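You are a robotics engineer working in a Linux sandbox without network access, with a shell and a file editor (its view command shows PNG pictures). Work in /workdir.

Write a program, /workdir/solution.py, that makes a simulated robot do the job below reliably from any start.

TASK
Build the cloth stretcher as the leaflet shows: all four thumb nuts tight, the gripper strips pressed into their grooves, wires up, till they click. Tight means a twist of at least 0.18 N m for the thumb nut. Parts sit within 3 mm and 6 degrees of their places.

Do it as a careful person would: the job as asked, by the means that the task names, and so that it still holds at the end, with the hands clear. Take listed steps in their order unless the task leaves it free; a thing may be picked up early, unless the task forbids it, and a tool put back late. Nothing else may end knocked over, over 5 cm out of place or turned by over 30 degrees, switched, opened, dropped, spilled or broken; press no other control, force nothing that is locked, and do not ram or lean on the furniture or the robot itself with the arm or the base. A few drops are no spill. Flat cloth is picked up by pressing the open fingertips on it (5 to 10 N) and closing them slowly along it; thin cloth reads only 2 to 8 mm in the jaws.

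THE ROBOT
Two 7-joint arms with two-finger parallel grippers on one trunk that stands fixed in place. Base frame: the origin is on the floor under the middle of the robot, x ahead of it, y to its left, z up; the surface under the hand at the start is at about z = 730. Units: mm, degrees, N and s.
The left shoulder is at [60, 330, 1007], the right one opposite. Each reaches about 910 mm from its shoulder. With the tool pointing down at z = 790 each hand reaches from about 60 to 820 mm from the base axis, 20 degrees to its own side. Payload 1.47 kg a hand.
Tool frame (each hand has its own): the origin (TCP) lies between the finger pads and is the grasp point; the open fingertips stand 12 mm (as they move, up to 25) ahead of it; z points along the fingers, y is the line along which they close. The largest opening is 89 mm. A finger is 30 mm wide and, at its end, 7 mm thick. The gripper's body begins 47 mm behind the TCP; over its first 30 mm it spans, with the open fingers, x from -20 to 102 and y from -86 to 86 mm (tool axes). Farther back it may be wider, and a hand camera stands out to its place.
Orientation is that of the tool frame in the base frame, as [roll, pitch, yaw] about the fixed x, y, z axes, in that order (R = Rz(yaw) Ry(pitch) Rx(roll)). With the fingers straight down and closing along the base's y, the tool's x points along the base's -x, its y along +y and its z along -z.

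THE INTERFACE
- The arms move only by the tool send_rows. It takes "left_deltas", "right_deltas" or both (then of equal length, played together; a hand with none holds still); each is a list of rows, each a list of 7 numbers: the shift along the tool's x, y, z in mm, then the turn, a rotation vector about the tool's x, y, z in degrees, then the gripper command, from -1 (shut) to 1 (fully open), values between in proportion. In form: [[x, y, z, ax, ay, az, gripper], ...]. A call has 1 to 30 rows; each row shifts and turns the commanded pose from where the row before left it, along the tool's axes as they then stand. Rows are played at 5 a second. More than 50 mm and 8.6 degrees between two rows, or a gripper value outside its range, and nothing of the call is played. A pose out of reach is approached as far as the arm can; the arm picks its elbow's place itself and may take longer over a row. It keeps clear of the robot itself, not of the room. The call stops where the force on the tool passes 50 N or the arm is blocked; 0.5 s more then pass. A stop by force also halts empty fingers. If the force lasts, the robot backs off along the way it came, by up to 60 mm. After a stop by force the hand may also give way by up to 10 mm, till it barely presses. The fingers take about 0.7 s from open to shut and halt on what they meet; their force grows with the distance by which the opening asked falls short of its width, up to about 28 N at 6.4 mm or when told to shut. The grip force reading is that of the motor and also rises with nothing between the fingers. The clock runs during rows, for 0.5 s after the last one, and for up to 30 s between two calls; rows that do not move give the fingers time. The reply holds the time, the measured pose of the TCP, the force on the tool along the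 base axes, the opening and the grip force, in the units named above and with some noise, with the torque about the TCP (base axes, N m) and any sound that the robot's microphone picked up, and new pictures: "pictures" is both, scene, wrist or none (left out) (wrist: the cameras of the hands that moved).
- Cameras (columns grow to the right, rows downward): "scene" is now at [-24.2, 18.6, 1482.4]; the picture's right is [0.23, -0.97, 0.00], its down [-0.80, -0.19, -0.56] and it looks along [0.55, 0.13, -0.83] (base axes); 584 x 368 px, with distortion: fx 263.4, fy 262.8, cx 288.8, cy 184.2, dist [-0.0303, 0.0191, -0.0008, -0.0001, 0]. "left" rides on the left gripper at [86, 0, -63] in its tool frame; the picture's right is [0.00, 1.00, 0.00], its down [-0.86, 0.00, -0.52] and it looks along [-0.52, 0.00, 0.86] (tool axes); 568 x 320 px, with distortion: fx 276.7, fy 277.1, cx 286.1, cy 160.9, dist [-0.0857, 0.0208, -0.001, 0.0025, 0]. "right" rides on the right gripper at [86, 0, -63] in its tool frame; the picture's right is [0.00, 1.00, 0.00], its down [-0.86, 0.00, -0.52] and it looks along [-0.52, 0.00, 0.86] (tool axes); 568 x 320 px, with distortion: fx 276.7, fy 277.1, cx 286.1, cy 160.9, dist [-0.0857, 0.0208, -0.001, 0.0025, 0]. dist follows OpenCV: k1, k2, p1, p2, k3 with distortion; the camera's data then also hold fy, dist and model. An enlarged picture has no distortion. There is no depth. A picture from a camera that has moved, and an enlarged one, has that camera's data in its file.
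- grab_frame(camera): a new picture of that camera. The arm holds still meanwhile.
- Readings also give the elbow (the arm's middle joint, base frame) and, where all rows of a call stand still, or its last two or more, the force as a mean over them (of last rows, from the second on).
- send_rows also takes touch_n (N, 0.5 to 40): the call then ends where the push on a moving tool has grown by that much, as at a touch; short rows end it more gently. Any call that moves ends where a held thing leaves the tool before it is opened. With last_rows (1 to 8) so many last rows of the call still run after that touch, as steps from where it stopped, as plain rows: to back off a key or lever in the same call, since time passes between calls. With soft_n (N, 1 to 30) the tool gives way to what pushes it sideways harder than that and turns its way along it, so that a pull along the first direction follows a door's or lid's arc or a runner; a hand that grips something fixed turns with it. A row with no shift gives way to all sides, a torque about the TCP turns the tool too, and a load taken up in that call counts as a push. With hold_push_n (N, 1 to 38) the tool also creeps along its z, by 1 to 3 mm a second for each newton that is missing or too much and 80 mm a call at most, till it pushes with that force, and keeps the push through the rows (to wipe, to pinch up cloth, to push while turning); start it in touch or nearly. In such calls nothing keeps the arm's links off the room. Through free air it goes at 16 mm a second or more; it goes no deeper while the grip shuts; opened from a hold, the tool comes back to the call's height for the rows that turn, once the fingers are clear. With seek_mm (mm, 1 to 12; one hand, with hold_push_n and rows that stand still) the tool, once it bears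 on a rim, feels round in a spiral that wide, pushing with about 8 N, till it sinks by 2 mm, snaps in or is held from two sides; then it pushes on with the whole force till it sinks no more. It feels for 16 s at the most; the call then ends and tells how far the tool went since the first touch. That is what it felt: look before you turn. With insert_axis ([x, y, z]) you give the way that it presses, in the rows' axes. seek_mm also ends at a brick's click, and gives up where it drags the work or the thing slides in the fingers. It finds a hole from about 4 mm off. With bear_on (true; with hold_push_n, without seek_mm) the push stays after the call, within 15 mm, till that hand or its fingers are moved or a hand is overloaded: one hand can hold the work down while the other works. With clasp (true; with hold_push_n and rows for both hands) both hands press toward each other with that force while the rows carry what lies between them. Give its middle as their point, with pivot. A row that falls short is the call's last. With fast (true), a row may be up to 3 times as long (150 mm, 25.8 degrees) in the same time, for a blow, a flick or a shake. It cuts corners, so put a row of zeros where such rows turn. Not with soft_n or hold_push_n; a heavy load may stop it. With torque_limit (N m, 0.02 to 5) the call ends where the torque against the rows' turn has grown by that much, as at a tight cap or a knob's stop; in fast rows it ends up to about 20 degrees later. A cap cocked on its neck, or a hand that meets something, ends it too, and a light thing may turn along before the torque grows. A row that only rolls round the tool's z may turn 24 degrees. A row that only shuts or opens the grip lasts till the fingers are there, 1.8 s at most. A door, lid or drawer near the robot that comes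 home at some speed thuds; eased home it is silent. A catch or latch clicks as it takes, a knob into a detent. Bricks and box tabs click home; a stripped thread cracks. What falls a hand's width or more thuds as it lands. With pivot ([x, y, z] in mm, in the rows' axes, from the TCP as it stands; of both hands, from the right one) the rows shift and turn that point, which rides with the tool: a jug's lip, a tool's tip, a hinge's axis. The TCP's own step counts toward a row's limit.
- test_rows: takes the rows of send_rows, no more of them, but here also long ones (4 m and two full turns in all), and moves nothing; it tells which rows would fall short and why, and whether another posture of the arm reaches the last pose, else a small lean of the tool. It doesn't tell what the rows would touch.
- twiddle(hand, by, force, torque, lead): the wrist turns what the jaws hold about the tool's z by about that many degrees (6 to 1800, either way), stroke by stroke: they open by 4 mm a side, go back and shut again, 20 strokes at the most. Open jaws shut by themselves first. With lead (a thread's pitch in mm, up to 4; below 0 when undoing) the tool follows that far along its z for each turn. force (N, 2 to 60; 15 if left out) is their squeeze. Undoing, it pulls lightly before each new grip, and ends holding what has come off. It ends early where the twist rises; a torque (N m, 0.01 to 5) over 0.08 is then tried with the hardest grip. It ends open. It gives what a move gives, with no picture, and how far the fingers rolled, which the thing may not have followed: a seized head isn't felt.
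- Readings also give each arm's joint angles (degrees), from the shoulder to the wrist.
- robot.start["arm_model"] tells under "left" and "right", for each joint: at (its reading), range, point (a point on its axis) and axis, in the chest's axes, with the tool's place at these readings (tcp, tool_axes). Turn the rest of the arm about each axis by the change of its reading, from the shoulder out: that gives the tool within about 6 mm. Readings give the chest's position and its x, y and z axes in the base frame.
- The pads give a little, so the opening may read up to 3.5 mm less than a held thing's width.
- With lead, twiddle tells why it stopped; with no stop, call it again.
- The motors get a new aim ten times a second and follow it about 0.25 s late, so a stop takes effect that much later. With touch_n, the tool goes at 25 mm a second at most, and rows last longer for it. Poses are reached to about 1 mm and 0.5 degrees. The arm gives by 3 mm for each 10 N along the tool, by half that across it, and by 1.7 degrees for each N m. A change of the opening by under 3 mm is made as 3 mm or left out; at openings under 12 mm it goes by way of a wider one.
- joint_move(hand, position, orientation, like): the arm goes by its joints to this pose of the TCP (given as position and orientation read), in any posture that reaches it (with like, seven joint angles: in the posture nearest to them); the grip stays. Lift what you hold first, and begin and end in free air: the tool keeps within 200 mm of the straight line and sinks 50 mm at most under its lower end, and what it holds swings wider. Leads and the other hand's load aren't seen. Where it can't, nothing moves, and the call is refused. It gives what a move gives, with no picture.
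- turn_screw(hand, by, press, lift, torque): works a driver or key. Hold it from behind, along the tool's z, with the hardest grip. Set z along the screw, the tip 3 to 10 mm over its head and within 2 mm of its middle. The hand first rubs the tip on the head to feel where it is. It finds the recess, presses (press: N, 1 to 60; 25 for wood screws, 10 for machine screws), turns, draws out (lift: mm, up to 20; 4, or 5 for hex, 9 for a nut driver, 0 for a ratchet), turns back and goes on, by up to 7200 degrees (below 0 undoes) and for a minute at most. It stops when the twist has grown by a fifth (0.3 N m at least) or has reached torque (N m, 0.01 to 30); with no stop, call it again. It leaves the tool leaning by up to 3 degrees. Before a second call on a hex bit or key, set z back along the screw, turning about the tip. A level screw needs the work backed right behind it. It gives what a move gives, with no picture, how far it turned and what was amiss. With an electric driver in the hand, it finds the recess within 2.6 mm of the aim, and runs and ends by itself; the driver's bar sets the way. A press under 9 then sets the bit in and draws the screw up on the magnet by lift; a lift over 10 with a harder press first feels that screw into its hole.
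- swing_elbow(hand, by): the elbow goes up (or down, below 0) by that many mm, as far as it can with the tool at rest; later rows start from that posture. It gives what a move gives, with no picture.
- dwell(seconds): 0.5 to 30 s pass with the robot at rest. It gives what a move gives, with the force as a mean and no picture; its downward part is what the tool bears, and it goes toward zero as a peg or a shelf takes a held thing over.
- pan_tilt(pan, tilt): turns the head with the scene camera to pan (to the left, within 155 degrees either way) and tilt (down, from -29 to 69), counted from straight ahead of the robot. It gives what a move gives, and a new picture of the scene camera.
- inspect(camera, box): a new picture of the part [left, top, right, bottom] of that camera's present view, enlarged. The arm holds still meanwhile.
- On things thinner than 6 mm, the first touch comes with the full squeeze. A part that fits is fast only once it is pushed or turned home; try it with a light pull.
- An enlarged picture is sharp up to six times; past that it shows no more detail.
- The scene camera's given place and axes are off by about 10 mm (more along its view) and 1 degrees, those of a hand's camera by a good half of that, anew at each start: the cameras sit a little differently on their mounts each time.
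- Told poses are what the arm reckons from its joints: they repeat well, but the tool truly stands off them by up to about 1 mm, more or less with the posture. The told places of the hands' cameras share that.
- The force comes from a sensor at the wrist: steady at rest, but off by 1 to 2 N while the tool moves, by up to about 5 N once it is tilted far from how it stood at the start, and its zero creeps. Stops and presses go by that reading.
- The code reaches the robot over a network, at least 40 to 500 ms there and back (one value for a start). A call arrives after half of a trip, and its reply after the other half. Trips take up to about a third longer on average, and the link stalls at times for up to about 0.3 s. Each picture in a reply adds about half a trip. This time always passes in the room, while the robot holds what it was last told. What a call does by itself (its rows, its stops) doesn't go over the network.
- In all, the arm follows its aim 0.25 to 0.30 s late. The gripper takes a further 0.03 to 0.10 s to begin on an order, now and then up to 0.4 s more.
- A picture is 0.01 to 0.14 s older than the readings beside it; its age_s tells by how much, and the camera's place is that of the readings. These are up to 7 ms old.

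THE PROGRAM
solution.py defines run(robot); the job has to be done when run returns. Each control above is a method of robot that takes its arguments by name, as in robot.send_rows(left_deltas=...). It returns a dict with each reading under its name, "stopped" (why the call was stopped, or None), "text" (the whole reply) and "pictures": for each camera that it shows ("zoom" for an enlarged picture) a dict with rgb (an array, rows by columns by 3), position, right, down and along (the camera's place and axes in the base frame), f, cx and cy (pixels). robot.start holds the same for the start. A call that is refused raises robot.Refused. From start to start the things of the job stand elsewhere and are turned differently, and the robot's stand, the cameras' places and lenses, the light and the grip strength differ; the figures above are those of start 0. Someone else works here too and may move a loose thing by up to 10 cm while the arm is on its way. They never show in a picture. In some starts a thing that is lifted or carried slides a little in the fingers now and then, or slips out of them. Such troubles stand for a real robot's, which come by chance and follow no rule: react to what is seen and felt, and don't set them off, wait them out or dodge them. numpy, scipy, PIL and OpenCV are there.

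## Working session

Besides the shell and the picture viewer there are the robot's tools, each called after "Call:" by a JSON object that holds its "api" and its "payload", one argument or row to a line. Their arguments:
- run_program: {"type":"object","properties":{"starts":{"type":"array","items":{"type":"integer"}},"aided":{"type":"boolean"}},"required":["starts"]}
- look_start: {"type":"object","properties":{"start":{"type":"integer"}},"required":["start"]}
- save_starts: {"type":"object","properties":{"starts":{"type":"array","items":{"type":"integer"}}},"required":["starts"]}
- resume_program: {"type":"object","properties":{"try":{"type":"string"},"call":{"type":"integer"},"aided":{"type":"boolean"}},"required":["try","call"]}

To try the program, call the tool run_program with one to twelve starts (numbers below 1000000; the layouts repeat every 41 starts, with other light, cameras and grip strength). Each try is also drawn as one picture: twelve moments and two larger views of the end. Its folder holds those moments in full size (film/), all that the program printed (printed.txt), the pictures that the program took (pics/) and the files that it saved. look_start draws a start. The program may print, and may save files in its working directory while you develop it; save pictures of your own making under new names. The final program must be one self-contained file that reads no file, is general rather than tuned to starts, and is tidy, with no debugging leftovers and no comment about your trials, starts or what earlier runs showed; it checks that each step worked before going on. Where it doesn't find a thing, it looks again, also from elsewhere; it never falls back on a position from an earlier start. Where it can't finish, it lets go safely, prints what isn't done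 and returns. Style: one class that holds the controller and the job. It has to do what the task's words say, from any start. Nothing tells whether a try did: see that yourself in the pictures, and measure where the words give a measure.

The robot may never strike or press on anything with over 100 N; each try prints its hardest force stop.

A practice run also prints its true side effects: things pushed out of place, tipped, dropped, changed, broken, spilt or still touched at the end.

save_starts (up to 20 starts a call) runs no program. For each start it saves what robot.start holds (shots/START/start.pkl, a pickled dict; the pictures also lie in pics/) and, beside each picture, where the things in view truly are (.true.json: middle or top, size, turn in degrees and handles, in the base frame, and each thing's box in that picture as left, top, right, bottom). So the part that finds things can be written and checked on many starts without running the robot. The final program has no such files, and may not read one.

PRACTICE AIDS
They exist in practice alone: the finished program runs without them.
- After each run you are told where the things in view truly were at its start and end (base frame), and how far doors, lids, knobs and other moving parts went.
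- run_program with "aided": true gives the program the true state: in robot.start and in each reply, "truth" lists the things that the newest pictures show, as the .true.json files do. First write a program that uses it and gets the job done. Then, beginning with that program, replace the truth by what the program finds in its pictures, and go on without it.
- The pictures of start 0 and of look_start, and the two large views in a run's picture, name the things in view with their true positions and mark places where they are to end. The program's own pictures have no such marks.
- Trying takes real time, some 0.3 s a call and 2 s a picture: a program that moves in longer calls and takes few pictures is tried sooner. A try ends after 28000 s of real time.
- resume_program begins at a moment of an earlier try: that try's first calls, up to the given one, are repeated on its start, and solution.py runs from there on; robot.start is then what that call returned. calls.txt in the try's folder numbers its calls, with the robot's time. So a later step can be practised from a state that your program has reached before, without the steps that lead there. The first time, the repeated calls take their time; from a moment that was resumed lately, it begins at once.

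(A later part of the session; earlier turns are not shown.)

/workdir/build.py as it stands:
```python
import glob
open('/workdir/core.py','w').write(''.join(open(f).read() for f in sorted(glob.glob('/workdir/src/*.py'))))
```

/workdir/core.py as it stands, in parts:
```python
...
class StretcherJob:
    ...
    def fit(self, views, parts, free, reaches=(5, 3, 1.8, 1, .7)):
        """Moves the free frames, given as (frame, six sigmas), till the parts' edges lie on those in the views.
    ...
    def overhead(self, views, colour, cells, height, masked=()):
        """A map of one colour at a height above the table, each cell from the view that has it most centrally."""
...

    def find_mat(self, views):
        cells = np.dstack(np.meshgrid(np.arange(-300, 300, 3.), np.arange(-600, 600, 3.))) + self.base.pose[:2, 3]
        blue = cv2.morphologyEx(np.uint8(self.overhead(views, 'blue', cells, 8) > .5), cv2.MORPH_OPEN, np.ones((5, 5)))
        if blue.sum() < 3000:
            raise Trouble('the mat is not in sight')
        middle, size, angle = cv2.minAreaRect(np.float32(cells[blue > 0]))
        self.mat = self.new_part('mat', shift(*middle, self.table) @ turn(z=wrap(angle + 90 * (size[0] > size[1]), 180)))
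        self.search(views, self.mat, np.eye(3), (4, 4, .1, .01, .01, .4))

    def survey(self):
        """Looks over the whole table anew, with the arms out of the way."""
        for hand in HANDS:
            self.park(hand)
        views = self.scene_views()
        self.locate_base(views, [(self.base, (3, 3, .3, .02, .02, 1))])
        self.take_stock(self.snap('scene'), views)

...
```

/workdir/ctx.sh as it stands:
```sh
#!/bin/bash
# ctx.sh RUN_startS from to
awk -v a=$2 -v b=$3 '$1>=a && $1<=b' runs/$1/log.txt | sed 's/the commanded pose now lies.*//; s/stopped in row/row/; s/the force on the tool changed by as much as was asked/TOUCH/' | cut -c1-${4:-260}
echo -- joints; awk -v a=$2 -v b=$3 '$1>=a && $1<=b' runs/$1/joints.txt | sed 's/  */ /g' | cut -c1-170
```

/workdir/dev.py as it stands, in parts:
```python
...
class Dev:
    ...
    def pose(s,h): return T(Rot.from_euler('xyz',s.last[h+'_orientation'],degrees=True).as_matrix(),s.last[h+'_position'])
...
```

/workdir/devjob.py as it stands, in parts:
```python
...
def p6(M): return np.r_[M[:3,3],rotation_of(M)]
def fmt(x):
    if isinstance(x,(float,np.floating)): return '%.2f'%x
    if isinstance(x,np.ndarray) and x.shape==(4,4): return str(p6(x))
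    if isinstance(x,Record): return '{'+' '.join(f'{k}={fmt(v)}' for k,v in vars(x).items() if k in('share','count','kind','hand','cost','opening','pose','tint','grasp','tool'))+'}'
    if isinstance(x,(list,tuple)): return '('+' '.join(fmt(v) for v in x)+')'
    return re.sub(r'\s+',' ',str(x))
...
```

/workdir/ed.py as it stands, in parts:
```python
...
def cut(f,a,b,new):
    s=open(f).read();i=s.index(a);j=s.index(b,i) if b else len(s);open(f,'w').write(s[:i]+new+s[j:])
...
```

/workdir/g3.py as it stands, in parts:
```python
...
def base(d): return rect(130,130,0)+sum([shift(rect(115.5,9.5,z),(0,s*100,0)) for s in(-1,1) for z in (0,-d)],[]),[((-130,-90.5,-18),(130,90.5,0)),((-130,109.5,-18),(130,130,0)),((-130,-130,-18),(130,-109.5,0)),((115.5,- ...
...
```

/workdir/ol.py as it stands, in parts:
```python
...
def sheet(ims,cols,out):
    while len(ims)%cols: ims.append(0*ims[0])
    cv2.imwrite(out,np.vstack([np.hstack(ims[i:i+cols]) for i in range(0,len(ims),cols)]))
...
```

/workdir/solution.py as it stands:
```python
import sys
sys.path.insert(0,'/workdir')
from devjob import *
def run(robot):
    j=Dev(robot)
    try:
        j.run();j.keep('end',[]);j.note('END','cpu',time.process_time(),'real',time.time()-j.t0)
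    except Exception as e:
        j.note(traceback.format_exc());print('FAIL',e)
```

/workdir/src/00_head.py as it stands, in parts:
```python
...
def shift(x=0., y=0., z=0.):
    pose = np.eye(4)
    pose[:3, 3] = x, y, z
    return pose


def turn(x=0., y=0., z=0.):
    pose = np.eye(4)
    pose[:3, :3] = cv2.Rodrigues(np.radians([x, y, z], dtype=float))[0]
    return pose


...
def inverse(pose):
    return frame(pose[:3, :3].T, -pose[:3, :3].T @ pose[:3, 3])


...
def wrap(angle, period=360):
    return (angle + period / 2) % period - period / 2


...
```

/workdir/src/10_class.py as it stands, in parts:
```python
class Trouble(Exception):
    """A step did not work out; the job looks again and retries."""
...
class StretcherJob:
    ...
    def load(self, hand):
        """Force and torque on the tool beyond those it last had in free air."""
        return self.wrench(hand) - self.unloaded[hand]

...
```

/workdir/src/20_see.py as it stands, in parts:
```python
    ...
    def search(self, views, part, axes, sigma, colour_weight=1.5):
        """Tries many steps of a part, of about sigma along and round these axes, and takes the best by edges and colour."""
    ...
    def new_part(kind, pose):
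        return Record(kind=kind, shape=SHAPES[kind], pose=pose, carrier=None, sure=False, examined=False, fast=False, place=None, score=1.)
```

```bash
cd /workdir && cat > t60.py <<'E'
import os,sys,glob,pickle
from devjob import *
rows=[]
for d in sorted(glob.glob('runs/0[234]*_start*')):
    fs=sorted(glob.glob(d+'/st/*stock.pkl'))
    if not fs: continue
    try: st=pickle.load(open(fs[0],'rb'))[0]
    except Exception as e: continue
    if int(os.path.basename(fs[0])[:4])>60: continue
    m,b=st['mat'].pose,st['base'].pose
    rows.append((int(d.split('start')[1])%41,d[5:],p6(inverse(b)@m)[[0,1,5]],p6(m)[[0,1,5]],p6(b)[[0,1,5]]))
for k in sorted({r[0] for r in rows}):
    R=[r for r in rows if r[0]==k];M=np.median([r[3] for r in R],0)
    print(k,len(R),'mat',M,'base',np.median([r[4] for r in R],0),'mat-base',M[:2]-np.median([r[4] for r in R],0)[:2],*[f'{r[1]}:{r[3]-M}' for r in R if abs(r[3]-M).max()>4])
E
python t60.py
```

```text
0 6 mat [551.91 139.66  -0.1 ] base [562.08 139.44  -0.09] mat-base [-10.16   0.21]
1 6 mat [452.48 -60.18  -0.04] base [462.65 -60.37  -0.03] mat-base [-10.17   0.19]
2 3 mat [551.54 140.15  -0.06] base [561.56 140.18  -0.07] mat-base [-10.02  -0.04]
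3 4 mat [651.85  39.86  -0.14] base [661.82  39.95  -0.13] mat-base [-9.97 -0.09]
4 4 mat [552.4   40.64  -0.  ] base [562.48  40.31   0.05] mat-base [-10.08   0.33]
5 5 mat [651.95 -10.45  -0.11] base [661.94 -10.44  -0.12] mat-base [-10.    -0.01]
6 3 mat [602.55  40.65  -0.19] base [612.61  40.42  -0.15] mat-base [-10.06   0.23]
7 4 mat [501.43  90.01  -0.  ] base [511.48  90.     0.01] mat-base [-10.05   0.01]
8 8 mat [401.95  -9.48  -0.02] base [412.05  -9.41  -0.01] mat-base [-10.1   -0.07]
9 3 mat [601.97  89.58  -0.12] base [612.07  89.38  -0.1 ] mat-base [-10.09   0.19]
10 5 mat [602.05  39.6   -0.29] base [612.09  39.38  -0.26] mat-base [-10.04   0.22]
11 2 mat [601.69 190.68  -0.29] base [611.73 190.79  -0.29] mat-base [-10.04  -0.11]
12 3 mat [552.61 141.11   0.1 ] base [562.67 141.21   0.09] mat-base [-10.06  -0.1 ]
13 4 mat [652.53 139.81  -0.3 ] base [663.04 140.02  -0.28] mat-base [-10.51  -0.21] 032_start54:[  0.37 -26.52  -0.16] 044_start259:[-29.75  -0.27   0.39]
14 4 mat [502.29  40.39  -0.04] base [512.32  40.35  -0.05] mat-base [-10.03   0.04]
15 4 mat [501.75  90.01  -0.01] base [511.71  90.07  -0.02] mat-base [-9.97 -0.05]
16 2 mat [652.04 140.26  -0.03] base [662.1  140.63  -0.05] mat-base [-10.06  -0.36]
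17 2 mat [652.36  39.53   0.16] base [662.35  39.6    0.14] mat-base [-9.99 -0.07]
18 1 mat [501.16  39.33  -0.  ] base [511.04  39.46  -0.  ] mat-base [-9.88 -0.14]
19 3 mat [652.49  -9.56  -0.07] base [662.53  -9.6   -0.05] mat-base [-10.05   0.03]
20 2 mat [651.62  89.55  -0.14] base [661.65  89.42  -0.11] mat-base [-10.03   0.13]
21 2 mat [552.47  40.25   0.04] base [562.46  40.27   0.04] mat-base [-9.99 -0.01]
22 2 mat [502.85  40.37  -0.06] base [512.86  40.62  -0.09] mat-base [-10.01  -0.24]
23 3 mat [502.63  90.23   0.06] base [512.6   90.29   0.07] mat-base [-9.98 -0.06]
24 4 mat [502.35  90.19  -0.28] base [512.3   90.13  -0.28] mat-base [-9.95  0.06]
25 2 mat [552.59  40.4   -0.11] base [562.54  40.31  -0.08] mat-base [-9.95  0.1 ]
26 3 mat [552.56 189.77  -0.16] base [562.55 189.94  -0.15] mat-base [-9.99 -0.17]
27 3 mat [502.51 140.04  -0.11] base [512.45 140.51  -0.11] mat-base [-9.94 -0.47]
28 3 mat [553.3   88.34   0.5 ] base [563.25  88.7    0.46] mat-base [-9.95 -0.36]
29 3 mat [601.87 189.94  -0.02] base [611.9  190.22  -0.01] mat-base [-10.03  -0.29]
```

```bash
cd /workdir && cat > t61.py <<'E'
from ol import *
ims=[]
for d in sys.argv[1:]:
    j,V=load(sorted(glob.glob(f'runs/{d}/st/*stock.pkl'))[0]);views=V[1:]
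    cells = np.dstack(np.meshgrid(np.arange(-300, 300, 3.), np.arange(-600, 600, 3.))) + j.base.pose[:2, 3]
    j.parts=[j.base]
    b=j.overhead(views,'blue',cells,8)
    blue = cv2.morphologyEx(np.uint8(b > .5), cv2.MORPH_OPEN, np.ones((5, 5)))
    print(cv2.minAreaRect(np.float32(cells[blue > 0])),p6(j.base.pose))
    ims.append(cv2.resize(np.uint8(255*np.dstack([b,b,blue])),None,fx=2,fy=2))
    ims.append(cv2.resize(V[0].picture['rgb'][...,::-1].transpose(1,0,2),(400,800)))
sheet(ims,4,'/tmp/a.png')
E
python t61.py 044_start259 032_start54
```

```text
((614.878173828125, 139.57330322265625), (419.9999694824219, 893.9998779296875), 0.0) [662.88 139.57 737.51   0.     0.     0.1 ]
((652.3596801757812, 112.58404541015625), (842.62744140625, 348.01287841796875), 89.53038024902344) [663.42 140.06 738.47   0.     0.    -0.36]
```

View /tmp/a.png

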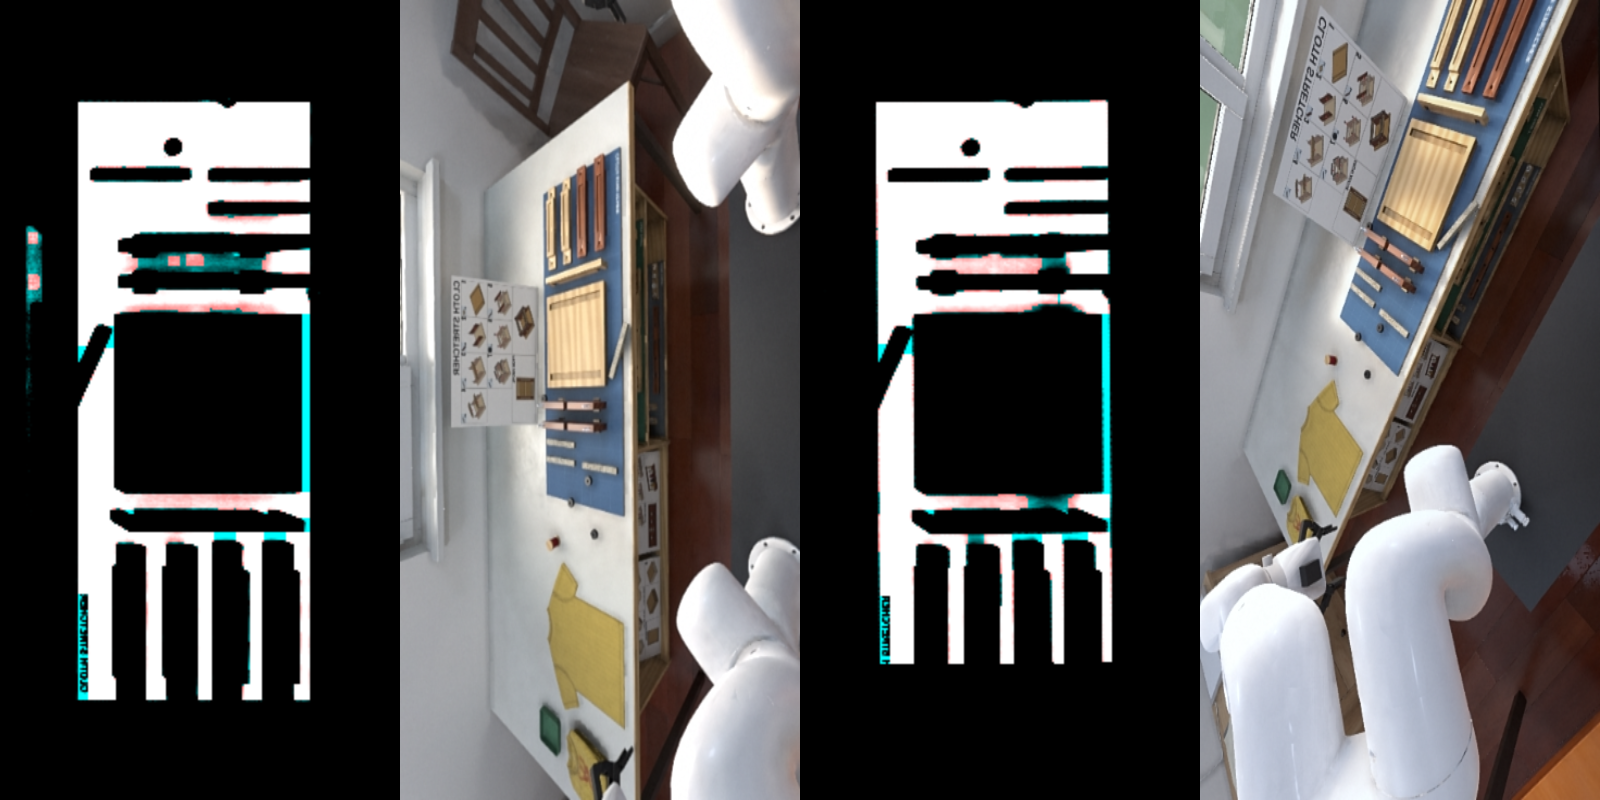

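```bash
cd /workdir && for r in "490 512" "682 730" "900 935"; do ./ctx.sh 044_start259 $r 200 | grep -v "^ *[0-9]* \(left\|right\) \[" | grep -v "sight\|insert\|cpu\|joints"; echo; done
```

```text
495 t898 identify {kind=nut pose=[599.38 -35.45 737.96  -0.     0.    -0.33] tint=0.92} {share=0.93 count=150} tilt 0.00
495 t898 take nut left {tool=[ -0.    -0.    27.25 -69.37 166.1    0.  ] cost=0.00} 40.00 0.57 [0. 0. 0.]
497 t903 seize {share=0.86 count=91} 0.92
499 t907  > send_rows {'touch_n': 7} row 7 (left hand): TOUCH; 
500 t909 closed to 35.90
500 t909 TROUBLE the fingers met something beside the nut
512 t916 stock 3.20 st[ 742 -199]0.98 st[ 567 -199]0.94 st[ 741 -149]0.94 st[449 -87]0.82 nu[ 698 -311]1.00 nu[ 613 -239]1.00e nu[ 589 -376]0.69e nu[600 -35]1.00e 3

684 t1602 identify {kind=nut pose=[599.6  -35.59 737.66  -0.    -0.     0.48] tint=0.92} {share=0.95 count=150} tilt 0.00
684 t1602 take nut left {tool=[   0.     -0.     27.25   68.19 -166.59   -0.  ] cost=0.00} 40.00 1.26 [0. 0. 0.]
686 t1607 seize {share=0.89 count=90} 0.90
688 t1612  > send_rows {'touch_n': 7} row 6 (left hand): TOUCH; 
689 t1613 closed to 24.80
689 t1613 TROUBLE the fingers met something beside the nut
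692 t1621 UNWIND left (-161.00 56.20 130.50 131.80 -39.20 91.90 39.70)
705 t1628 stock 3.58 st[ 744 -199]0.97 st[ 743 -150]0.95 st[ 566 -199]0.94 st[448 -87]0.84 nu[600 -35]1.00e 3
709 t1643 identify {kind=nut pose=[599.8  -36.17 737.77  -0.     0.    -0.15] tint=0.97} {share=0.90 count=152} tilt 0.00
709 t1643 take nut left {tool=[ -0.    -0.    27.25 173.81  46.81   0.  ] cost=0.00} 40.00 1.26 [0. 0. 0.]
710 t1649 UNWIND right (-161.10 55.80 130.20 131.90 -39.10 91.30 39.20)
716 t1661 seize {share=0.88 count=91} 0.99
718 t1665  > send_rows {'touch_n': 7} row 6 (left hand): TOUCH; 
719 t1666 closed to 24.80
719 t1666 TROUBLE the fingers met something beside the nut

903 t2113 identify {kind=nut pose=[599.81 -35.99 737.6    0.     0.    -0.02] tint=0.95} {share=0.91 count=152} tilt 0.00
903 t2113 stock 14.98 st[ 743 -199]0.98 st[ 565 -199]0.94 st[ 741 -149]0.94 st[461 -87]0.82 nu[600 -36]1.00e 3
908 t2126 identify {kind=nut pose=[599.19 -35.02 738.03   0.     0.    -0.2 ] tint=0.89} {share=0.95 count=152} tilt 0.00
908 t2126 take nut left {tool=[ -0.     0.    27.25 166.42 -68.6    0.  ] cost=0.00} 40.00 1.23 [0. 0. 0.]
908 t2126 UNWIND left (-116.80 -46.40 151.20 77.10 2.00 59.30 -26.90)
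914 t2141 seize {share=0.86 count=90} 0.98
916 t2145  > send_rows {'touch_n': 7} row 6 (left hand): TOUCH; 
917 t2146 closed to 24.80
917 t2146 TROUBLE the fingers met something beside the nut
929 t2154 stock 3.86 st[ 743 -199]0.97 st[ 566 -199]0.96 st[ 742 -149]0.93 st[448 -88]0.89 nu[600 -35]1.00e 3
933 t2168 identify {kind=nut pose=[599.43 -35.72 738.04  -0.    -0.     0.16] tint=0.96} {share=0.92 count=152} tilt 0.00
933 t2168 take nut left {tool=[   0.     -0.     27.25 -178.49  -23.25    0.  ] cost=0.00} 40.00 1.24 [0. 0. 0.]
934 t2173 UNWIND right (-12.80 -35.70 -33.30 134.60 -19.10 77.20 18.70)
```

```bash
cd /workdir && cat src/10_class.py
```

```text
class Trouble(Exception):
    """A step did not work out; the job looks again and retries."""


# A picture that cannot be evaluated ends a step in the same way.
MISHAPS = Trouble, ValueError, cv2.error


class StretcherJob:

    def __init__(self, robot):
        self.robot = robot
        self.reading = dict(robot.start)
        self.shoulder = {hand: np.array(robot.start['chest position']) + np.array(robot.start['arm_model'][hand]['point'][1])
                         for hand in HANDS}
        self.grip = {hand: 1. for hand in HANDS}
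        self.held = {hand: None for hand in HANDS}
        self.aim = {hand: self.tool(hand) for hand in HANDS}
        self.unloaded = {hand: self.wrench(hand) for hand in HANDS}
        self.told_mount = {'scene': np.eye(4)}
        self.mount = {camera: Record(pose=np.eye(4), kind='error') for camera in (*HANDS, 'scene')}
        self.white = {}
        self.base = self.mat = None
        self.parts = []
        self.fixtures = []
        self.mirages = []
        self.misfits = []
        self.releases = []
        self.setbacks = []
        self.dead_ends = []
        self.vain_searches = 0
        self.scene_pose = None
        self.table = 730.
        self.parked = {hand: placed(*self.whole_arm(hand, self.rest_pose(hand), 25)) for hand in HANDS}

    # ------------------------------------------------------------ readings and rows

    def call(self, control, **arguments):
        try:
            reply = getattr(self.robot, control)(**arguments)
        except self.robot.Refused as refusal:
            raise Trouble(f'{control} was refused: {refusal}')
        self.reading.update(reply)
        if 'hand' in arguments:
            self.aim[arguments['hand']] = self.tool(arguments['hand'])
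        return reply

    def tool(self, hand):
        axes = Rotation.from_euler('xyz', self.reading[hand + '_orientation'], degrees=True).as_matrix()
        return frame(axes, self.reading[hand + '_position'])

    def width(self, hand):
        return self.reading[hand + '_grip_width']

    def wrench(self, hand):
        return np.r_[self.reading[hand + '_ft_force'], self.reading[hand + '_torque']]

    def load(self, hand):
        """Force and torque on the tool beyond those it last had in free air."""
        return self.wrench(hand) - self.unloaded[hand]

    def still(self, hand, count=1):
        return [[0.] * 6 + [self.grip[hand]]] * count

    def rows(self, hand, path, pace, ease=True):
        """Rows along a list of poses, with at most pace (mm, degrees) in each."""
        marks = np.r_[0, np.cumsum([max(np.divide(apart(a, b), pace)) + 1e-9 for a, b in zip(path, path[1:])])]
        count = int(np.ceil(marks[-1] + (1 if ease and marks[-1] > .5 else 0)))
        steps = np.ones(count)
        if ease and count > 2:
            steps[[0, -1]] = .5
        rows, last = [], path[0]
        for mark in np.cumsum(steps) / steps.sum() * marks[-1]:
            k = min(np.searchsorted(marks, mark), len(path) - 1)
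            pose = blend(path[k - 1], path[k], (mark - marks[k - 1]) / (marks[k] - marks[k - 1]))
            step = inverse(last) @ pose
            rows.append([*step[:3, 3].tolist(), *rotation_of(step).tolist(), self.grip[hand]])
            last = pose
        return rows

    def send(self, hand, rows, **options):
        for first in range(0, len(rows), 30):
            reply = self.call('send_rows', **{hand + '_deltas': rows[first:first + 30]}, **options)
            self.follow(hand, rows[first:first + 30], reply['stopped'], options.get('fast'))
            if reply['stopped']:
                break
        self.check_load(hand)
        return reply

    def follow(self, hand, rows, stopped, in_air):
        """Keeps track of the commanded pose, which the arm meets only roughly and leaves under a load."""
        if in_air and not stopped:
            self.unloaded[hand] = self.wrench(hand)
        felt, poses = nudged(self.tool(hand), -GIVE * self.load(hand)), [self.aim[hand]]
        for row in rows:
            start, end = poses[-1], poses[-1] @ shift(*row[:3]) @ turn(*row[3:6])
            poses += [blend(start, end, share) for share in ((.25, .5, .75, 1) if stopped else (1,))]
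        told = min(poses, key=lambda pose: norm((pose - felt)[:3, 3])) if stopped else poses[-1]
        shares = ramp(np.array(apart(told, felt)), np.array([.7, .35]), np.array([1.5, .75]))
        self.aim[hand] = blend(told, felt, np.repeat(.3 + .7 * shares, 3))

    def line(self, hand, goal, pace=(25, 6), **options):
        """A straight move; returns the reply."""
        return self.send(hand, self.rows(hand, [self.aim[hand], goal], pace) + self.still(hand), **options)

    def set_jaws(self, hand, width):
        self.grip[hand] = float(np.clip(2 * width / OPEN - 1, -1, 1))
        return self.send(hand, self.still(hand))

    # ------------------------------------------------------------ reach and clearance

    def polar(self, hand, pose):
        """Radius and bearing from the shoulder, height, lean (two numbers) and the wrist's twist."""
        out = pose[:3, 3] - self.shoulder[hand]
        local = turn(z=-heading(out)) @ pose
        lean = swing(-UP, local[:3, 2])
        return np.r_[norm(out[:2]), heading(out), pose[2, 3], rotation_of(lean)[:2], heading((inverse(lean) @ local)[:3, 0])]

    def from_polar(self, hand, polar):
        radius, bearing, height, lean_x, lean_y, twist = polar
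        return (shift(*self.shoulder[hand][:2], height) @ turn(z=bearing) @ shift(radius)
                @ turn(lean_x, lean_y) @ turn(z=twist) @ FINGERS_DOWN)

    def wrist(self, hand, pose):
        """Where the wrist is, from the shoulder."""
        along = pose[:3, 2]
        out = pose[:3, 3] - WRIST_BACK * along - self.shoulder[hand]
        bent = unit(out * (1, 1, 0)) + .5 * UP
        return out - WRIST_OUT * unit(bent - along * (bent @ along))

    def wrist_bend(self, hand, pose):
        """How far the tool is bent down and sideways from the forearm, as sines, with the elbow up."""
        wrist = self.wrist(hand, pose)
        forearm = wrist - elbow_for(wrist)
        level = unit(wrist * (1, 1, 0))
        slope = np.arctan2(forearm[2], forearm @ level) - np.radians(FOREARM_KINK)
        return pose[:3, 2] @ (np.sin(slope) * level - np.cos(slope) * UP), pose[:3, 2] @ (-level[1], level[0], 0)

    def crowded(self, hand, pose):
        """Whether the hand or its camera comes nearer to the other shoulder than the robot lets it."""
        points = apply(pose, [(0, 0, -60), (0, 0, -WRIST_BACK), (86, 0, -90)]) - self.shoulder[OTHER[hand]]
        return (np.hypot(points[:, 0], points[:, 1]) < (194, 194, 172)).any()

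    def strain(self, hand, pose, twist_limit=150):
        """0 for an easy pose, rising to 1 at the limits of the arm, infinite beyond. Poses that have failed cost more."""
        extension, twist = norm(self.wrist(hand, pose)), abs(self.polar(hand, pose)[5])
        ahead = pose[0, 3] - WRIST_BACK * pose[0, 2]
        shares = (extension - 590) / 52, (215 - extension) / 65, (twist - twist_limit + 40) / 40, (230 - ahead) / 90
        if max(shares) > 1 or self.crowded(hand, pose):
            return np.inf
        down, sideways = self.wrist_bend(hand, pose)
        failures = sum(other == hand and (np.array(apart(pose, failed)) < (70, 10)).all() for other, failed in self.dead_ends)
        return sum(max(share, 0) ** 2 for share in shares) + ramp(down, .3, 0) * (.5 + 4 * abs(sideways)) + 2.5 * failures

    def pose_of(self, part, tools=None):
        """Where a part is in the robot's frame; it may be loose, in a hand or on the base."""
        if part.carrier in HANDS:
            return (tools[part.carrier] if tools else self.tool(part.carrier)) @ part.pose
        return self.base.pose @ part.pose if part.carrier == 'base' else part.pose

    def obstacles(self, without=(), extra=()):
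        things = [(self.pose_of(part), part.shape.bulk + (0 if part.sure else np.array([[-2], [2]]))) for part in self.parts
                  if part.carrier not in HANDS and not any(part is other for other in without)]
        floor = boxes((-2000, 2000, -2000, 2000, self.table - 100, self.table))
        return placed((np.eye(4), floor), *things, *extra, *[(f.pose, f.boxes) for f in self.fixtures])

    def elbow(self, hand, pose):
        if pose is None:
            return np.array(self.reading[hand + '_elbow'])
        return self.shoulder[hand] + elbow_for(self.wrist(hand, pose))

    def arm(self, hand, pose=None, room=0.):
        """The hand, the forearm and the load as (pose, boxes) pairs, with room around them; as they stand if no pose is given."""
        elbow, pose, load = self.elbow(hand, pose), self.tool(hand) if pose is None else pose, self.held[hand]
        limbs = [(pose, gripper_boxes(self.width(hand))), limb(pose[:3, 3] - WRIST_BACK * pose[:3, 2], elbow)]
        limbs += [(pose @ load.pose, load.shape.bulk)] if load else []
        return [(where, spans + [[-room], [room]]) for where, spans in limbs]

    def whole_arm(self, hand, pose=None, room=0.):
        """The same with the upper arm and the column under the shoulder."""
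        shoulder = self.shoulder[hand]
        limbs = limb(shoulder, self.elbow(hand, pose)), limb(shoulder, shoulder - 260 * UP)
        return self.arm(hand, pose, room) + [(where, spans + [[-room - 15], [room + 15]]) for where, spans in limbs]

    def clearance(self, hand, pose, obstacles):
        """How far the arm and its load keep from the obstacles."""
        return gap(placed(*self.arm(hand, pose)), obstacles)

    # ------------------------------------------------------------ travel

    def within_reach(self, hand, polar):
        """The polar pose drawn in, pushed out or swung aside till the arm reaches it."""
        polar = polar.copy()
        for _ in range(60):
            pose = self.from_polar(hand, polar)
            extension = norm(self.wrist(hand, pose))
            if not 160 < extension < 640:
                polar[0] += -3 if extension > 400 else 3
            elif self.crowded(hand, pose):
                polar[1] += .3 * SIDE[hand]
            else:
                break
        return polar

    def reachable(self, hand, pose):
        return self.from_polar(hand, self.within_reach(hand, self.polar(hand, pose)))

    def route(self, hand, start, goal):
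        """Legs of a free path: straight over if possible, else up, across and down."""
        obstacles = self.obstacles(extra=self.whole_arm(OTHER[hand], room=10))
        a, b = self.polar(hand, start), self.polar(hand, goal)
        last_joint = SIDE[hand] * self.reading[hand + '_joint angles'][6]
        a[5] = last_joint + wrap(a[5] - last_joint)
        ends = [self.clearance(hand, pose, obstacles) for pose in (start, goal)]
        best = None
        higher, lower = max(a[2], b[2]), min(a[2], b[2])
        for height in (None, *np.arange(higher, self.table + 420, 25), *np.arange(higher - 25, lower, -25)):
            turns = [a, b] if height is None else [a, np.r_[a[:2], height, a[3:]], np.r_[b[:2], height, b[3:]], b]
            legs = []
            for p, q in zip(turns, turns[1:]):
                count = int(np.ceil(max(np.abs(q - p) / (15, 1.5, 15, 4, 4, 6))))
                if count:
                    legs.append([self.from_polar(hand, self.within_reach(hand, p + (q - p) * k / count)) for k in range(count + 1)])
            if not legs:
                return [[start, goal]]
            legs[0][0], legs[-1][-1] = start, goal
            worst = 0
            for pose in itertools.chain(*legs):
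                wanted = min(22, *[end - 2 + .15 * norm(pose[:3, 3] - p[:3, 3]) for end, p in zip(ends, (start, goal))])
                worst = max(worst, wanted - self.clearance(hand, pose, obstacles))
            if worst <= 0:
                return legs
            if best is None or worst < best[0] - 1:
                best = worst, legs
        return best[1] if best[0] < 14 else None

    def travel(self, hand, goal, optional=False):
        """Takes the hand to a pose through free air. Toward an optional goal it goes as far as it gets."""
        if goal is None:
            raise Trouble(f'the {hand} hand has no free place to go')
        for attempt in range(1 if optional else 4):
            if attempt == 2 or self.wound_up(hand, goal):
                self.unwind(hand)
            legs = self.route(hand, self.aim[hand], goal)
            if legs:
                rows = [row for leg in legs for row in self.rows(hand, leg, (45, 14) if self.held[hand] else (65, 20))]
                before = self.unloaded[hand]
                stopped = self.send(hand, rows + self.still(hand), fast=True)['stopped']
                if 'force' in (stopped or '') or (norm((self.wrench(hand) - before)[:3]) > 4.5 and self.relieve(hand)):
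                    self.give_up(hand, goal, f'the {hand} hand met something on its way')
                if (np.array(apart(self.tool(hand), goal)) < (2.5, 1.2)).all():
                    return
        if not optional:
            self.give_up(hand, goal, f'the {hand} hand does not reach its goal')

    def relieve(self, hand):
        """Lifts the hand a little; tells whether that took a load off it."""
        before = self.wrench(hand)
        self.back_off(hand, shift(z=40) @ self.tool(hand), (8, 3))
        self.unloaded[hand] = self.wrench(hand)
        return norm((self.wrench(hand) - before)[:3]) > 3

    def give_up(self, hand, pose, why):
        self.dead_ends.append((hand, pose))
        raise Trouble(why)

    def check_load(self, hand):
        part = self.held[hand]
        if part and self.width(hand) < part.grasp.width - 6:
            self.held[hand] = None
            self.releases.append((part.kind, self.pose_of(part)[:3, 3]))
            self.parts = [other for other in self.parts if other is not part]
            raise Trouble(f'the {part.kind} slipped out of the fingers')

    def wound_up(self, hand, goal):
        """Whether the arm has twisted toward its joints' ends, or carries its elbow too far aside for this goal."""
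        joints = np.array(self.reading[hand + '_joint angles'])
        straight = self.wrist_bend(hand, goal)[0] < .35
        return abs(joints[[0, 2, 4]]).max() > 140 or self.elbow_aside(hand) > (70 if straight else 220)

    def elbow_aside(self, hand):
        return norm(self.elbow(hand, None) - self.elbow(hand, self.tool(hand)))

    def rest_pose(self, hand):
        return self.from_polar(hand, (330, 55 * SIDE[hand], self.table + 290, 0, 0, 0))

    def park(self, hand):
        if apart(self.tool(hand), self.rest_pose(hand))[0] > 10:
            self.travel(hand, self.rest_pose(hand))
            if self.elbow_aside(hand) > 70:
                self.unwind(hand)

    def unwind(self, hand):
        """Brings the arm from any posture to its rest, elbow up; a flipped wrist gets there by way of a stretched one."""
        def by_joints(pose):
            angles = Rotation.from_matrix(pose[:3, :3]).as_euler('xyz', degrees=True)
            with contextlib.suppress(Trouble):
                return self.call('joint_move', hand=hand, position=pose[:3, 3].tolist(), orientation=angles.tolist(), like=REST_JOINTS)

        self.back_off(hand, shift(z=max(0, self.table + 290 - self.tool(hand)[2, 3])) @ self.tool(hand), (45, 8))
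        if self.tool(hand)[2, 3] < self.table + 260:
            raise Trouble(f'the {hand} hand does not rise clear of the work')
        for bearing in (10, -20, 40):
            if by_joints(self.rest_pose(hand)):
                break
            by_joints(self.from_polar(hand, (600, bearing * SIDE[hand], self.table + 420, 0, -80, 0)))
        self.send(hand, self.still(hand))
```

```bash
cd /workdir && cat ed.py && cat > e31.py <<'E'
from ed import *
cut(F,"    def find_mat(self, views):","    def survey(self):",'''    def find_mat(self, views):
        """Fits the mat from two starts, the patch of blue around the base and the base's own place, and takes the better."""
        cells = np.dstack(np.meshgrid(np.arange(-300, 300, 3.), np.arange(-600, 600, 3.))) + self.base.pose[:2, 3]
        blue = cv2.morphologyEx(np.uint8(self.overhead(views, 'blue', cells, 8) > .5), cv2.MORPH_OPEN, np.ones((5, 5)))
        under_base = abs((cells - self.base.pose[:2, 3]) @ self.base.pose[:2, :2]).max(2) < 130
        patches = cv2.connectedComponents(cv2.dilate(blue | under_base, np.ones((9, 9))))[1]
        blue = (blue > 0) & (patches == patches[under_base][0])
        if blue.sum() < 3000:
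            raise Trouble('the mat is not in sight')
        middle, size, angle = cv2.minAreaRect(np.float32(cells[blue]))
        starts = shift(*middle, self.table) @ turn(z=wrap(angle + 90 * (size[0] > size[1]), 180)), shift(z=-8) @ self.base.pose
        self.mat = max((self.new_part('mat', start) for start in starts),
                       key=lambda mat: self.search(views, mat, np.eye(3), (6, 6, .1, .01, .01, .4)))

''')
E
python e31.py && python build.py && cat > t62.py <<'E'
import os
from ol import *
import multiprocessing as mp
def f(d):
    fs=sorted(glob.glob(d+'/st/*stock.pkl'))
    if not fs or int(os.path.basename(fs[0])[:4])>60: return
    try: j,V=load(fs[0])
    except Exception as e: return
    views=V[1:];j.parts=[j.base];sc=[]
    s0=j.search
    def s(v,m,*a):
        r=s0(v,m,*a);sc.append((r,p6(inverse(j.base.pose)@m.pose)[[0,1,5]]+(10,0,0)));return r
    j.search=s
    j.find_mat(views)
    r=j.fit(views,[j.base,j.mat],[(j.mat,(5,5,.2,.02,.02,1))],(3,2.5,2,1.5,1))
    return d,p6(inverse(j.base.pose)@j.mat.pose)[[0,1,5]]+(10,0,0),sc,r[1].share
if __name__=='__main__':
    R=[r for r in mp.Pool(2).map(f,sorted(glob.glob('runs/0[34]*_start*'))) if r]
    print(len(R),'max',np.max([abs(r[1]) for r in R],0),'share',min(r[3] for r in R))
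    for d,e,sc,sh in R:
        if abs(e).max()>1.5 or max(abs(x[1]).max() for x in sc)>4: print(d,e,fmt(sc),sh)
E
export OMP_NUM_THREADS=1 OPENBLAS_NUM_THREADS=1; time python t62.py; grep -h "pressed" runs/04*_start*/log.txt | awk '{print $4}' | sort | uniq -c | head; grep -h "pressed snap" runs/04*_start*/log.txt | sed 's/.*\] \[//; s/\]//' | awk '{print $3}' | sort -n | awk '{a[NR]=$1} END{print NR,a[1],a[int(NR*.02)+1],a[int(NR/2)],a[int(NR*.98)],a[NR]}'; grep "pressed" runs/0[34]*_start*/log.txt | grep -v snap
```

```text
def sub(f,a,b,n=1):
    s=open(f).read();assert a in s,(f,a);open(f,'w').write(s.replace(a,b,n))
def cut(f,a,b,new):
    s=open(f).read();i=s.index(a);j=s.index(b,i) if b else len(s);open(f,'w').write(s[:i]+new+s[j:])
H,C,S,F,P,B,N,R=['/workdir/src/'+x+'.py' for x in ('00_head','10_class','20_see','30_find','40_pick','50_build','60_fasten','70_run')]
78 max [0.31 0.96 0.08] share 0.7469402277509438
runs/032_start54 [-0.29 -0.11 -0.08] ((0.91 [ -0.18 -27.59 -0.01]) (1.13 [-0.13 -0.03 -0.04])) 0.9457828807311931
    144 snap
144 -1.99 -1.46 -0.21 1.85 3.93
runs/034_start51/log.txt:1033 t2424 pressed  [ 0.4 -0.1 0.3 0. 0.04 0.01] [ 0.31 -0.66 -7.18]
runs/034_start51/log.txt:1043 t2438 pressed  [-0.1 0.2 0.3 -0.02 0. 0.01] [ 0.12 -0.2 -7.11]
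runs/034_start51/log.txt:1062 t2468 pressed  [ 5.6 0.3 12.2 -0.14 0.07 0.08] [10.82 0.65 -8.44]
runs/034_start51/log.txt:1084 t2498 pressed  [-0.4 0.1 -0.1 -0.02 -0.05 -0.01] [-0.18 0.15 -7.45]
runs/034_start51/log.txt:1106 t2528 pressed  [-0.1 -0.3 -0.5 0.03 -0.03 0.01] [ 0.5 0.4 -7.18]
runs/034_start51/log.txt:1116 t2541 pressed  [-0.5 -0.5 0.2 0.08 -0.06 0.03] [ 0.61 0.06 -7.21]
runs/034_start51/log.txt:1127 t2558 pressed  [ 0.3 -0.4 -0.2 0.05 0.04 -0.01] [ 0.01 0.36 -9.74]
runs/034_start51/log.txt:1149 t2587 pressed  [-0.1 -0.3 -0.3 0.04 0. 0. ] [ 0.48 -0.67 -6.53]
runs/038_start62/log.txt:780 t1856 pressed  [-4.9 1.5 36.5 0.26 -0.03 0.01] [-3.61 0.43 -0.53]
real	0m14.250s
user	0m25.178s
sys	0m1.731s
```

```bash
cd /workdir && for x in "041_start127 795 900" "041_start125 696 760" "041_start130 801 870" "044_start260 908 990" "038_start62 762 800"; do echo "== $x"; ./ctx.sh $x 170 | grep -v "^ *[0-9]* \(left\|right\) \[" | grep "confirm\|TROUBLE\|seated\|PRESS\|pressed\|identify\|take \|taken" | head -12; done
```

```text
== 041_start127 795 900
799 t1621 confirm {share=0.99 count=226} [[-2.36 -0.72 5.17] [-2.41 -0.22 1.27]]
799 t1621 TROUBLE the strip does not sit in its place
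815 t1635 seated? strip {share=0.48 count=121} 0.96
819 t1648 identify {kind=strip pose=[661.55  42.65 832.53   0.35  -1.81  89.86] tint=0.94} {share=0.87 count=183} tilt 1.66
819 t1648 take strip left {tool=[ 20.    -0.    31.89   0.   180.     0.  ] cost=0.20} 30.00 0.30 [0. 0. 0.]
831 t1688 taken w 16.00
845 t1713 identify {kind=strip pose=[ 400.31 -106.32  738.45    0.      0.    -90.29] tint=0.95} {share=0.89 count=174} tilt 0.00
845 t1713 take strip left {tool=[ 20.    -0.    31.89 180.     0.     0.  ] cost=0.20} 30.00 0.82 [0. 0. 0.]
854 t1747 taken w 15.20
875 t1774 confirm {share=0.95 count=246} [[-0.11 -0.17 1.31] [-0.11 -0.21 1.02]]
875 t1774 PRESS
880 t1783 confirm {share=0.95 count=125} [[ 0.33 -0.19 0.94] [ 0.33 -0.53 0.9 ]]
== 041_start125 696 760
700 t1594 confirm {share=0.71 count=196} [[ 0.09 -1.21 3.66] [ 0.06 1.74 3.25]]
700 t1594 TROUBLE the strip does not sit in its place
712 t1602 seated? strip {share=0.67 count=126} 0.83
716 t1612 identify {kind=strip pose=[459.42 138.83 831.39   1.17  -1.19 -89.38] tint=0.92} {share=0.91 count=176} tilt 1.51
716 t1612 take strip left {tool=[ 20.     0.    31.89 180.    -0.     0.  ] cost=0.20} 30.00 0.49 [0. 0. 0.]
724 t1642 taken w 16.00
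738 t1669 identify {kind=strip pose=[401.58  -8.19 739.1    0.     0.   -89.71] tint=1.00} {share=0.84 count=201} tilt 0.00
738 t1669 take strip left {tool=[ 20.    -0.    31.89 180.     0.    -0.  ] cost=0.20} 30.00 0.80 [0. 0. 0.]
746 t1685 taken w 15.20
== 041_start130 801 870
805 t1714 confirm {share=0.86 count=233} [[-0.46 1.94 2.77] [-0.46 2.65 3.52]]
805 t1714 TROUBLE the strip does not sit in its place
821 t1728 seated? strip {share=0.61 count=98} 0.94
825 t1739 identify {kind=strip pose=[610.62  88.2  829.29  -1.71  -1.54  88.75] tint=0.89} {share=1.00 count=175} tilt 2.08
825 t1739 take strip left {tool=[   0.     -0.     31.89   -0.   -180.     -0.  ] cost=0.00} 30.00 0.47 [0. 0. 0.]
833 t1769 taken w 16.10
847 t1796 identify {kind=strip pose=[351.43 -61.45 738.     0.    -0.    89.98] tint=0.94} {share=0.83 count=178} tilt 0.00
847 t1796 take strip left {tool=[-20.    -0.    31.89   0.   180.     0.  ] cost=0.20} 30.00 0.58 [0. 0. 0.]
855 t1812 taken w 15.50
== 044_start260 908 990
912 t1952 confirm {share=0.80 count=237} [[ 0.49 -0.72 1.85] [ 0.4 3.01 5.13]]
912 t1952 TROUBLE the strip does not sit in its place
928 t1967 seated? strip {share=0.60 count=91} 0.99
932 t1981 identify {kind=strip pose=[616.41  35.73 831.85  -7.52  -6.65  89.55] tint=0.77} {share=0.79 count=187} tilt 9.04
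932 t1981 take strip left {tool=[ -20.     -0.     31.89   -0.   -180.     -0.  ] cost=0.20} 30.00 0.66 [0. 0. 0.]
944 t2023 taken w 16.10
959 t2053 identify {kind=strip pose=[ 353.54 -110.03  738.16    0.     -0.     90.06] tint=0.95} {share=0.77 count=204} tilt 0.00
959 t2053 take strip right {tool=[-20.     0.    31.89 180.     0.     0.  ] cost=0.20} 30.00 0.84 [0. 0. 0.]
966 t2064 taken w 15.10
== 038_start62 762 800
764 t1826 confirm {share=0.81 count=112} [[-0.39 0.04 -0.71] [-0.39 0.18 -0.35]]
780 t1856 pressed  [-4.9 1.5 36.5 0.26 -0.03 0.01] [-3.61 0.43 -0.53]
784 t1860 confirm {share=0.80 count=144} [[ 0.1 0.51 -0.71] [ 0.1 0.62 -0.56]]
787 t1863 confirm {share=0.79 count=111} [[ 0.17 0.32 -0.81] [ 0.17 0.76 -0.5 ]]
```

```bash
cd /workdir && ./ctx.sh 038_start62 725 795 260 | grep -v "^ *[0-9]* \(left\|right\) \[" | cut -c1-220 | tail -32; for f in runs/04*_start*/log.txt; do a=$(grep -c "heard: .*snap" $f); b=$(grep -c "pressed snap" $f); [ $a != $b ] && echo $f $a $b; done; grep -ho "heard: [a-z, ]*" runs/04*_start*/log.txt | sort | uniq -c
```

```text
728 t1764  > send_rows {} heard: snap
728 t1764 pressed snap [-5.4 2.8 21.3 0.07 0.34 -0.02] [ 0.48 -0.16 -1.37]
732 t1767 sight {share=0.98 count=136} part [-0.09 0.12 -0.8 -0.08 -0.36 -0.07] base [ 0.12 0.09 -0.07] ends [[-0.43 0.22 0.66] [-0.43 0.14 0.8 ]] tilt 0.00 0.00 sh 0.99 1.00 1.00 0.77 0.98 1.00 0.98 0.97 0.87 0.86 0.00 
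732 t1767 confirm {share=0.98 count=136} [[-0.43 0.22 0.66] [-0.43 0.14 0.8 ]]
732 t1767 room cpu 0.00
732 t1767 ADD strip cpu 124.43 real 1874.89
737 t1780 identify {kind=strip pose=[ 641.59 -297.45  738.07   -0.     -0.     -0.11] tint=1.00} {share=0.96 count=202} tilt 0.00
737 t1780 take strip right {tool=[ -5.18  -0.    34.67 179.01  -0.    18.82] cost=0.66} 30.00 1.20 [0. 0. 0.]
739 t1784 seize {share=1.00 count=98} 0.99
744 t1792 feel {share=0.80 count=56} moved [-1.65 -0.48 5.38 -0.07 -2.18 -0.12]
744 t1792 taken w 15.60
746 t1800 watch [ 603.63 -7.69 1049.9 -20.3 -7.57 89.72]
749 t1800 sight {share=0.79 count=227} part [-0.59 -0.23 0.66 -0.04 -0.15 -0.04] base [0.9 0.09 0.06] ends [[-0.52 2.07 15.26] [-0.53 1.37 14.85]] tilt 0.00 0.00 sh 0.99 0.88 1.00 0.83 0.97 0.96 0.97 0.95 1.00 0.00 0.84 
752 t1810  > send_rows {'touch_n': 4} row 11 (right hand): TOUCH; 
752 t1810 insert 0 0.01 [[-0.97 -0.33 0.83] [-0.98 -0.11 -0.81]] [[-0.23 -0.25] [-0.23 -0.14]] [ 0.1 0.1 0.6 -0.02 0.03 0. ] aim
755 t1810 sight {share=0.78 count=182} part [ 0.16 -0.08 -0.38 0.01 0.51 -0.12] base [0. 0.11 0.02] ends [[-1.04 -0.38 0.62] [-1.04 0.1 0.2 ]] tilt 0.00 0.00 sh 0.99 0.92 1.00 0.86 1.00 0.98 0.99 0.94 0.00 0.00 0.86 0.87
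760 t1816 sight {share=0.80 count=228} part [-0.25 -0.36 -0.3 0.12 0. 0.14] base [-0.19 -0.06 -0.04] ends [[-0.36 0.09 -0.44] [-0.36 0.42 -0.16]] tilt 0.00 0.00 sh 0.98 0.96 1.00 0.83 0.83 0.94 0.97 0.91 0.87 0.00 0.82 0
760 t1816 confirm {share=0.80 count=228} [[-0.36 0.09 -0.44] [-0.36 0.42 -0.16]]
760 t1816 PRESS
764 t1826 sight {share=0.81 count=112} part [ 0.14 -0.04 -0.23 0.03 0.06 -0.08] base [-1.41 -0.11 0.07] ends [[-0.39 0.04 -0.71] [-0.39 0.18 -0.35]] tilt 0.00 0.00 sh 0.99 0.00 0.92 0.92 0.88 0.92 0.99 0.87 0.00 0.85 0.9
764 t1826 confirm {share=0.81 count=112} [[-0.39 0.04 -0.71] [-0.39 0.18 -0.35]]
766 t1831  > send_rows {'touch_n': 4} row 6 (left hand): TOUCH; 
780 t1856 pressed  [-4.9 1.5 36.5 0.26 -0.03 0.01] [-3.61 0.43 -0.53]
784 t1860 sight {share=0.80 count=144} part [-0.46 0.49 -0.1 -0.09 -0.15 -0.01] base [ 0.59 -0.07 -0.04] ends [[ 0.1 0.51 -0.71] [ 0.1 0.62 -0.56]] tilt 0.00 0.00 sh 0.99 0.00 0.92 0.95 0.92 0.77 0.98 0.89 0.00 0.88 0.88
784 t1860 confirm {share=0.80 count=144} [[ 0.1 0.51 -0.71] [ 0.1 0.62 -0.56]]
787 t1863 sight {share=0.79 count=111} part [ 0.02 0.08 -0.02 0.07 -0.01 0.13] base [ 0.07 0.16 -0.06] ends [[ 0.17 0.32 -0.81] [ 0.17 0.76 -0.5 ]] tilt 0.00 0.00 sh 0.99 0.00 0.98 0.91 0.90 0.81 0.99 0.81 0.00 0.89 0.90
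787 t1863 confirm {share=0.79 count=111} [[ 0.17 0.32 -0.81] [ 0.17 0.76 -0.5 ]]
789 t1868  > send_rows {'touch_n': 4} row 6 (left hand): TOUCH; 
-- joints
    144 heard: snap
     12 heard: thud 
```

```bash
cd /workdir && ./ctx.sh 038_start62 789 830 260 | grep -v "^ *[0-9]* \(left\|right\) \[" | cut -c1-200 | tail; cat runs/038_start62/printed.txt | tail -5; grep -n "def press" -A32 runs/038_start62/solution.py | head -5; ls runs/038_start62; sed -n '745,800p' runs/038_start62/calls.txt | cut -c1-200 | grep -i "snap\|heard\|click"
```

```text
789 t1868  > send_rows {'touch_n': 4} row 6 (left hand): TOUCH; 
802 t1890  > send_rows {} heard: snap
802 t1890 pressed snap [ 0.1 -0.2 31.2 0.25 -0.05 -0.07] [ 0.21 -0.5 -1.38]
806 t1894 sight {share=0.92 count=156} part [0.52 0.21 0.71 0.2 0.16 0.42] base [ 0.31 -0.36 0.03] ends [[ 0.38 -0.71 -0.35] [ 0.37 0.75 0.45]] tilt 0.00 0.00 sh 1.00 0.00 0.97 0.87 0.90 0.93 0.98 0.8
806 t1894 confirm {share=0.92 count=156} [[ 0.38 -0.71 -0.35] [ 0.37 0.75 0.45]]
810 t1904 END cpu 133.66 real 2033.60
-- joints
The stretcher is built.
calls.txt
film
film.png
joints.txt
log.txt
ov
pics
printed.txt
res.txt
solution.py
st
```

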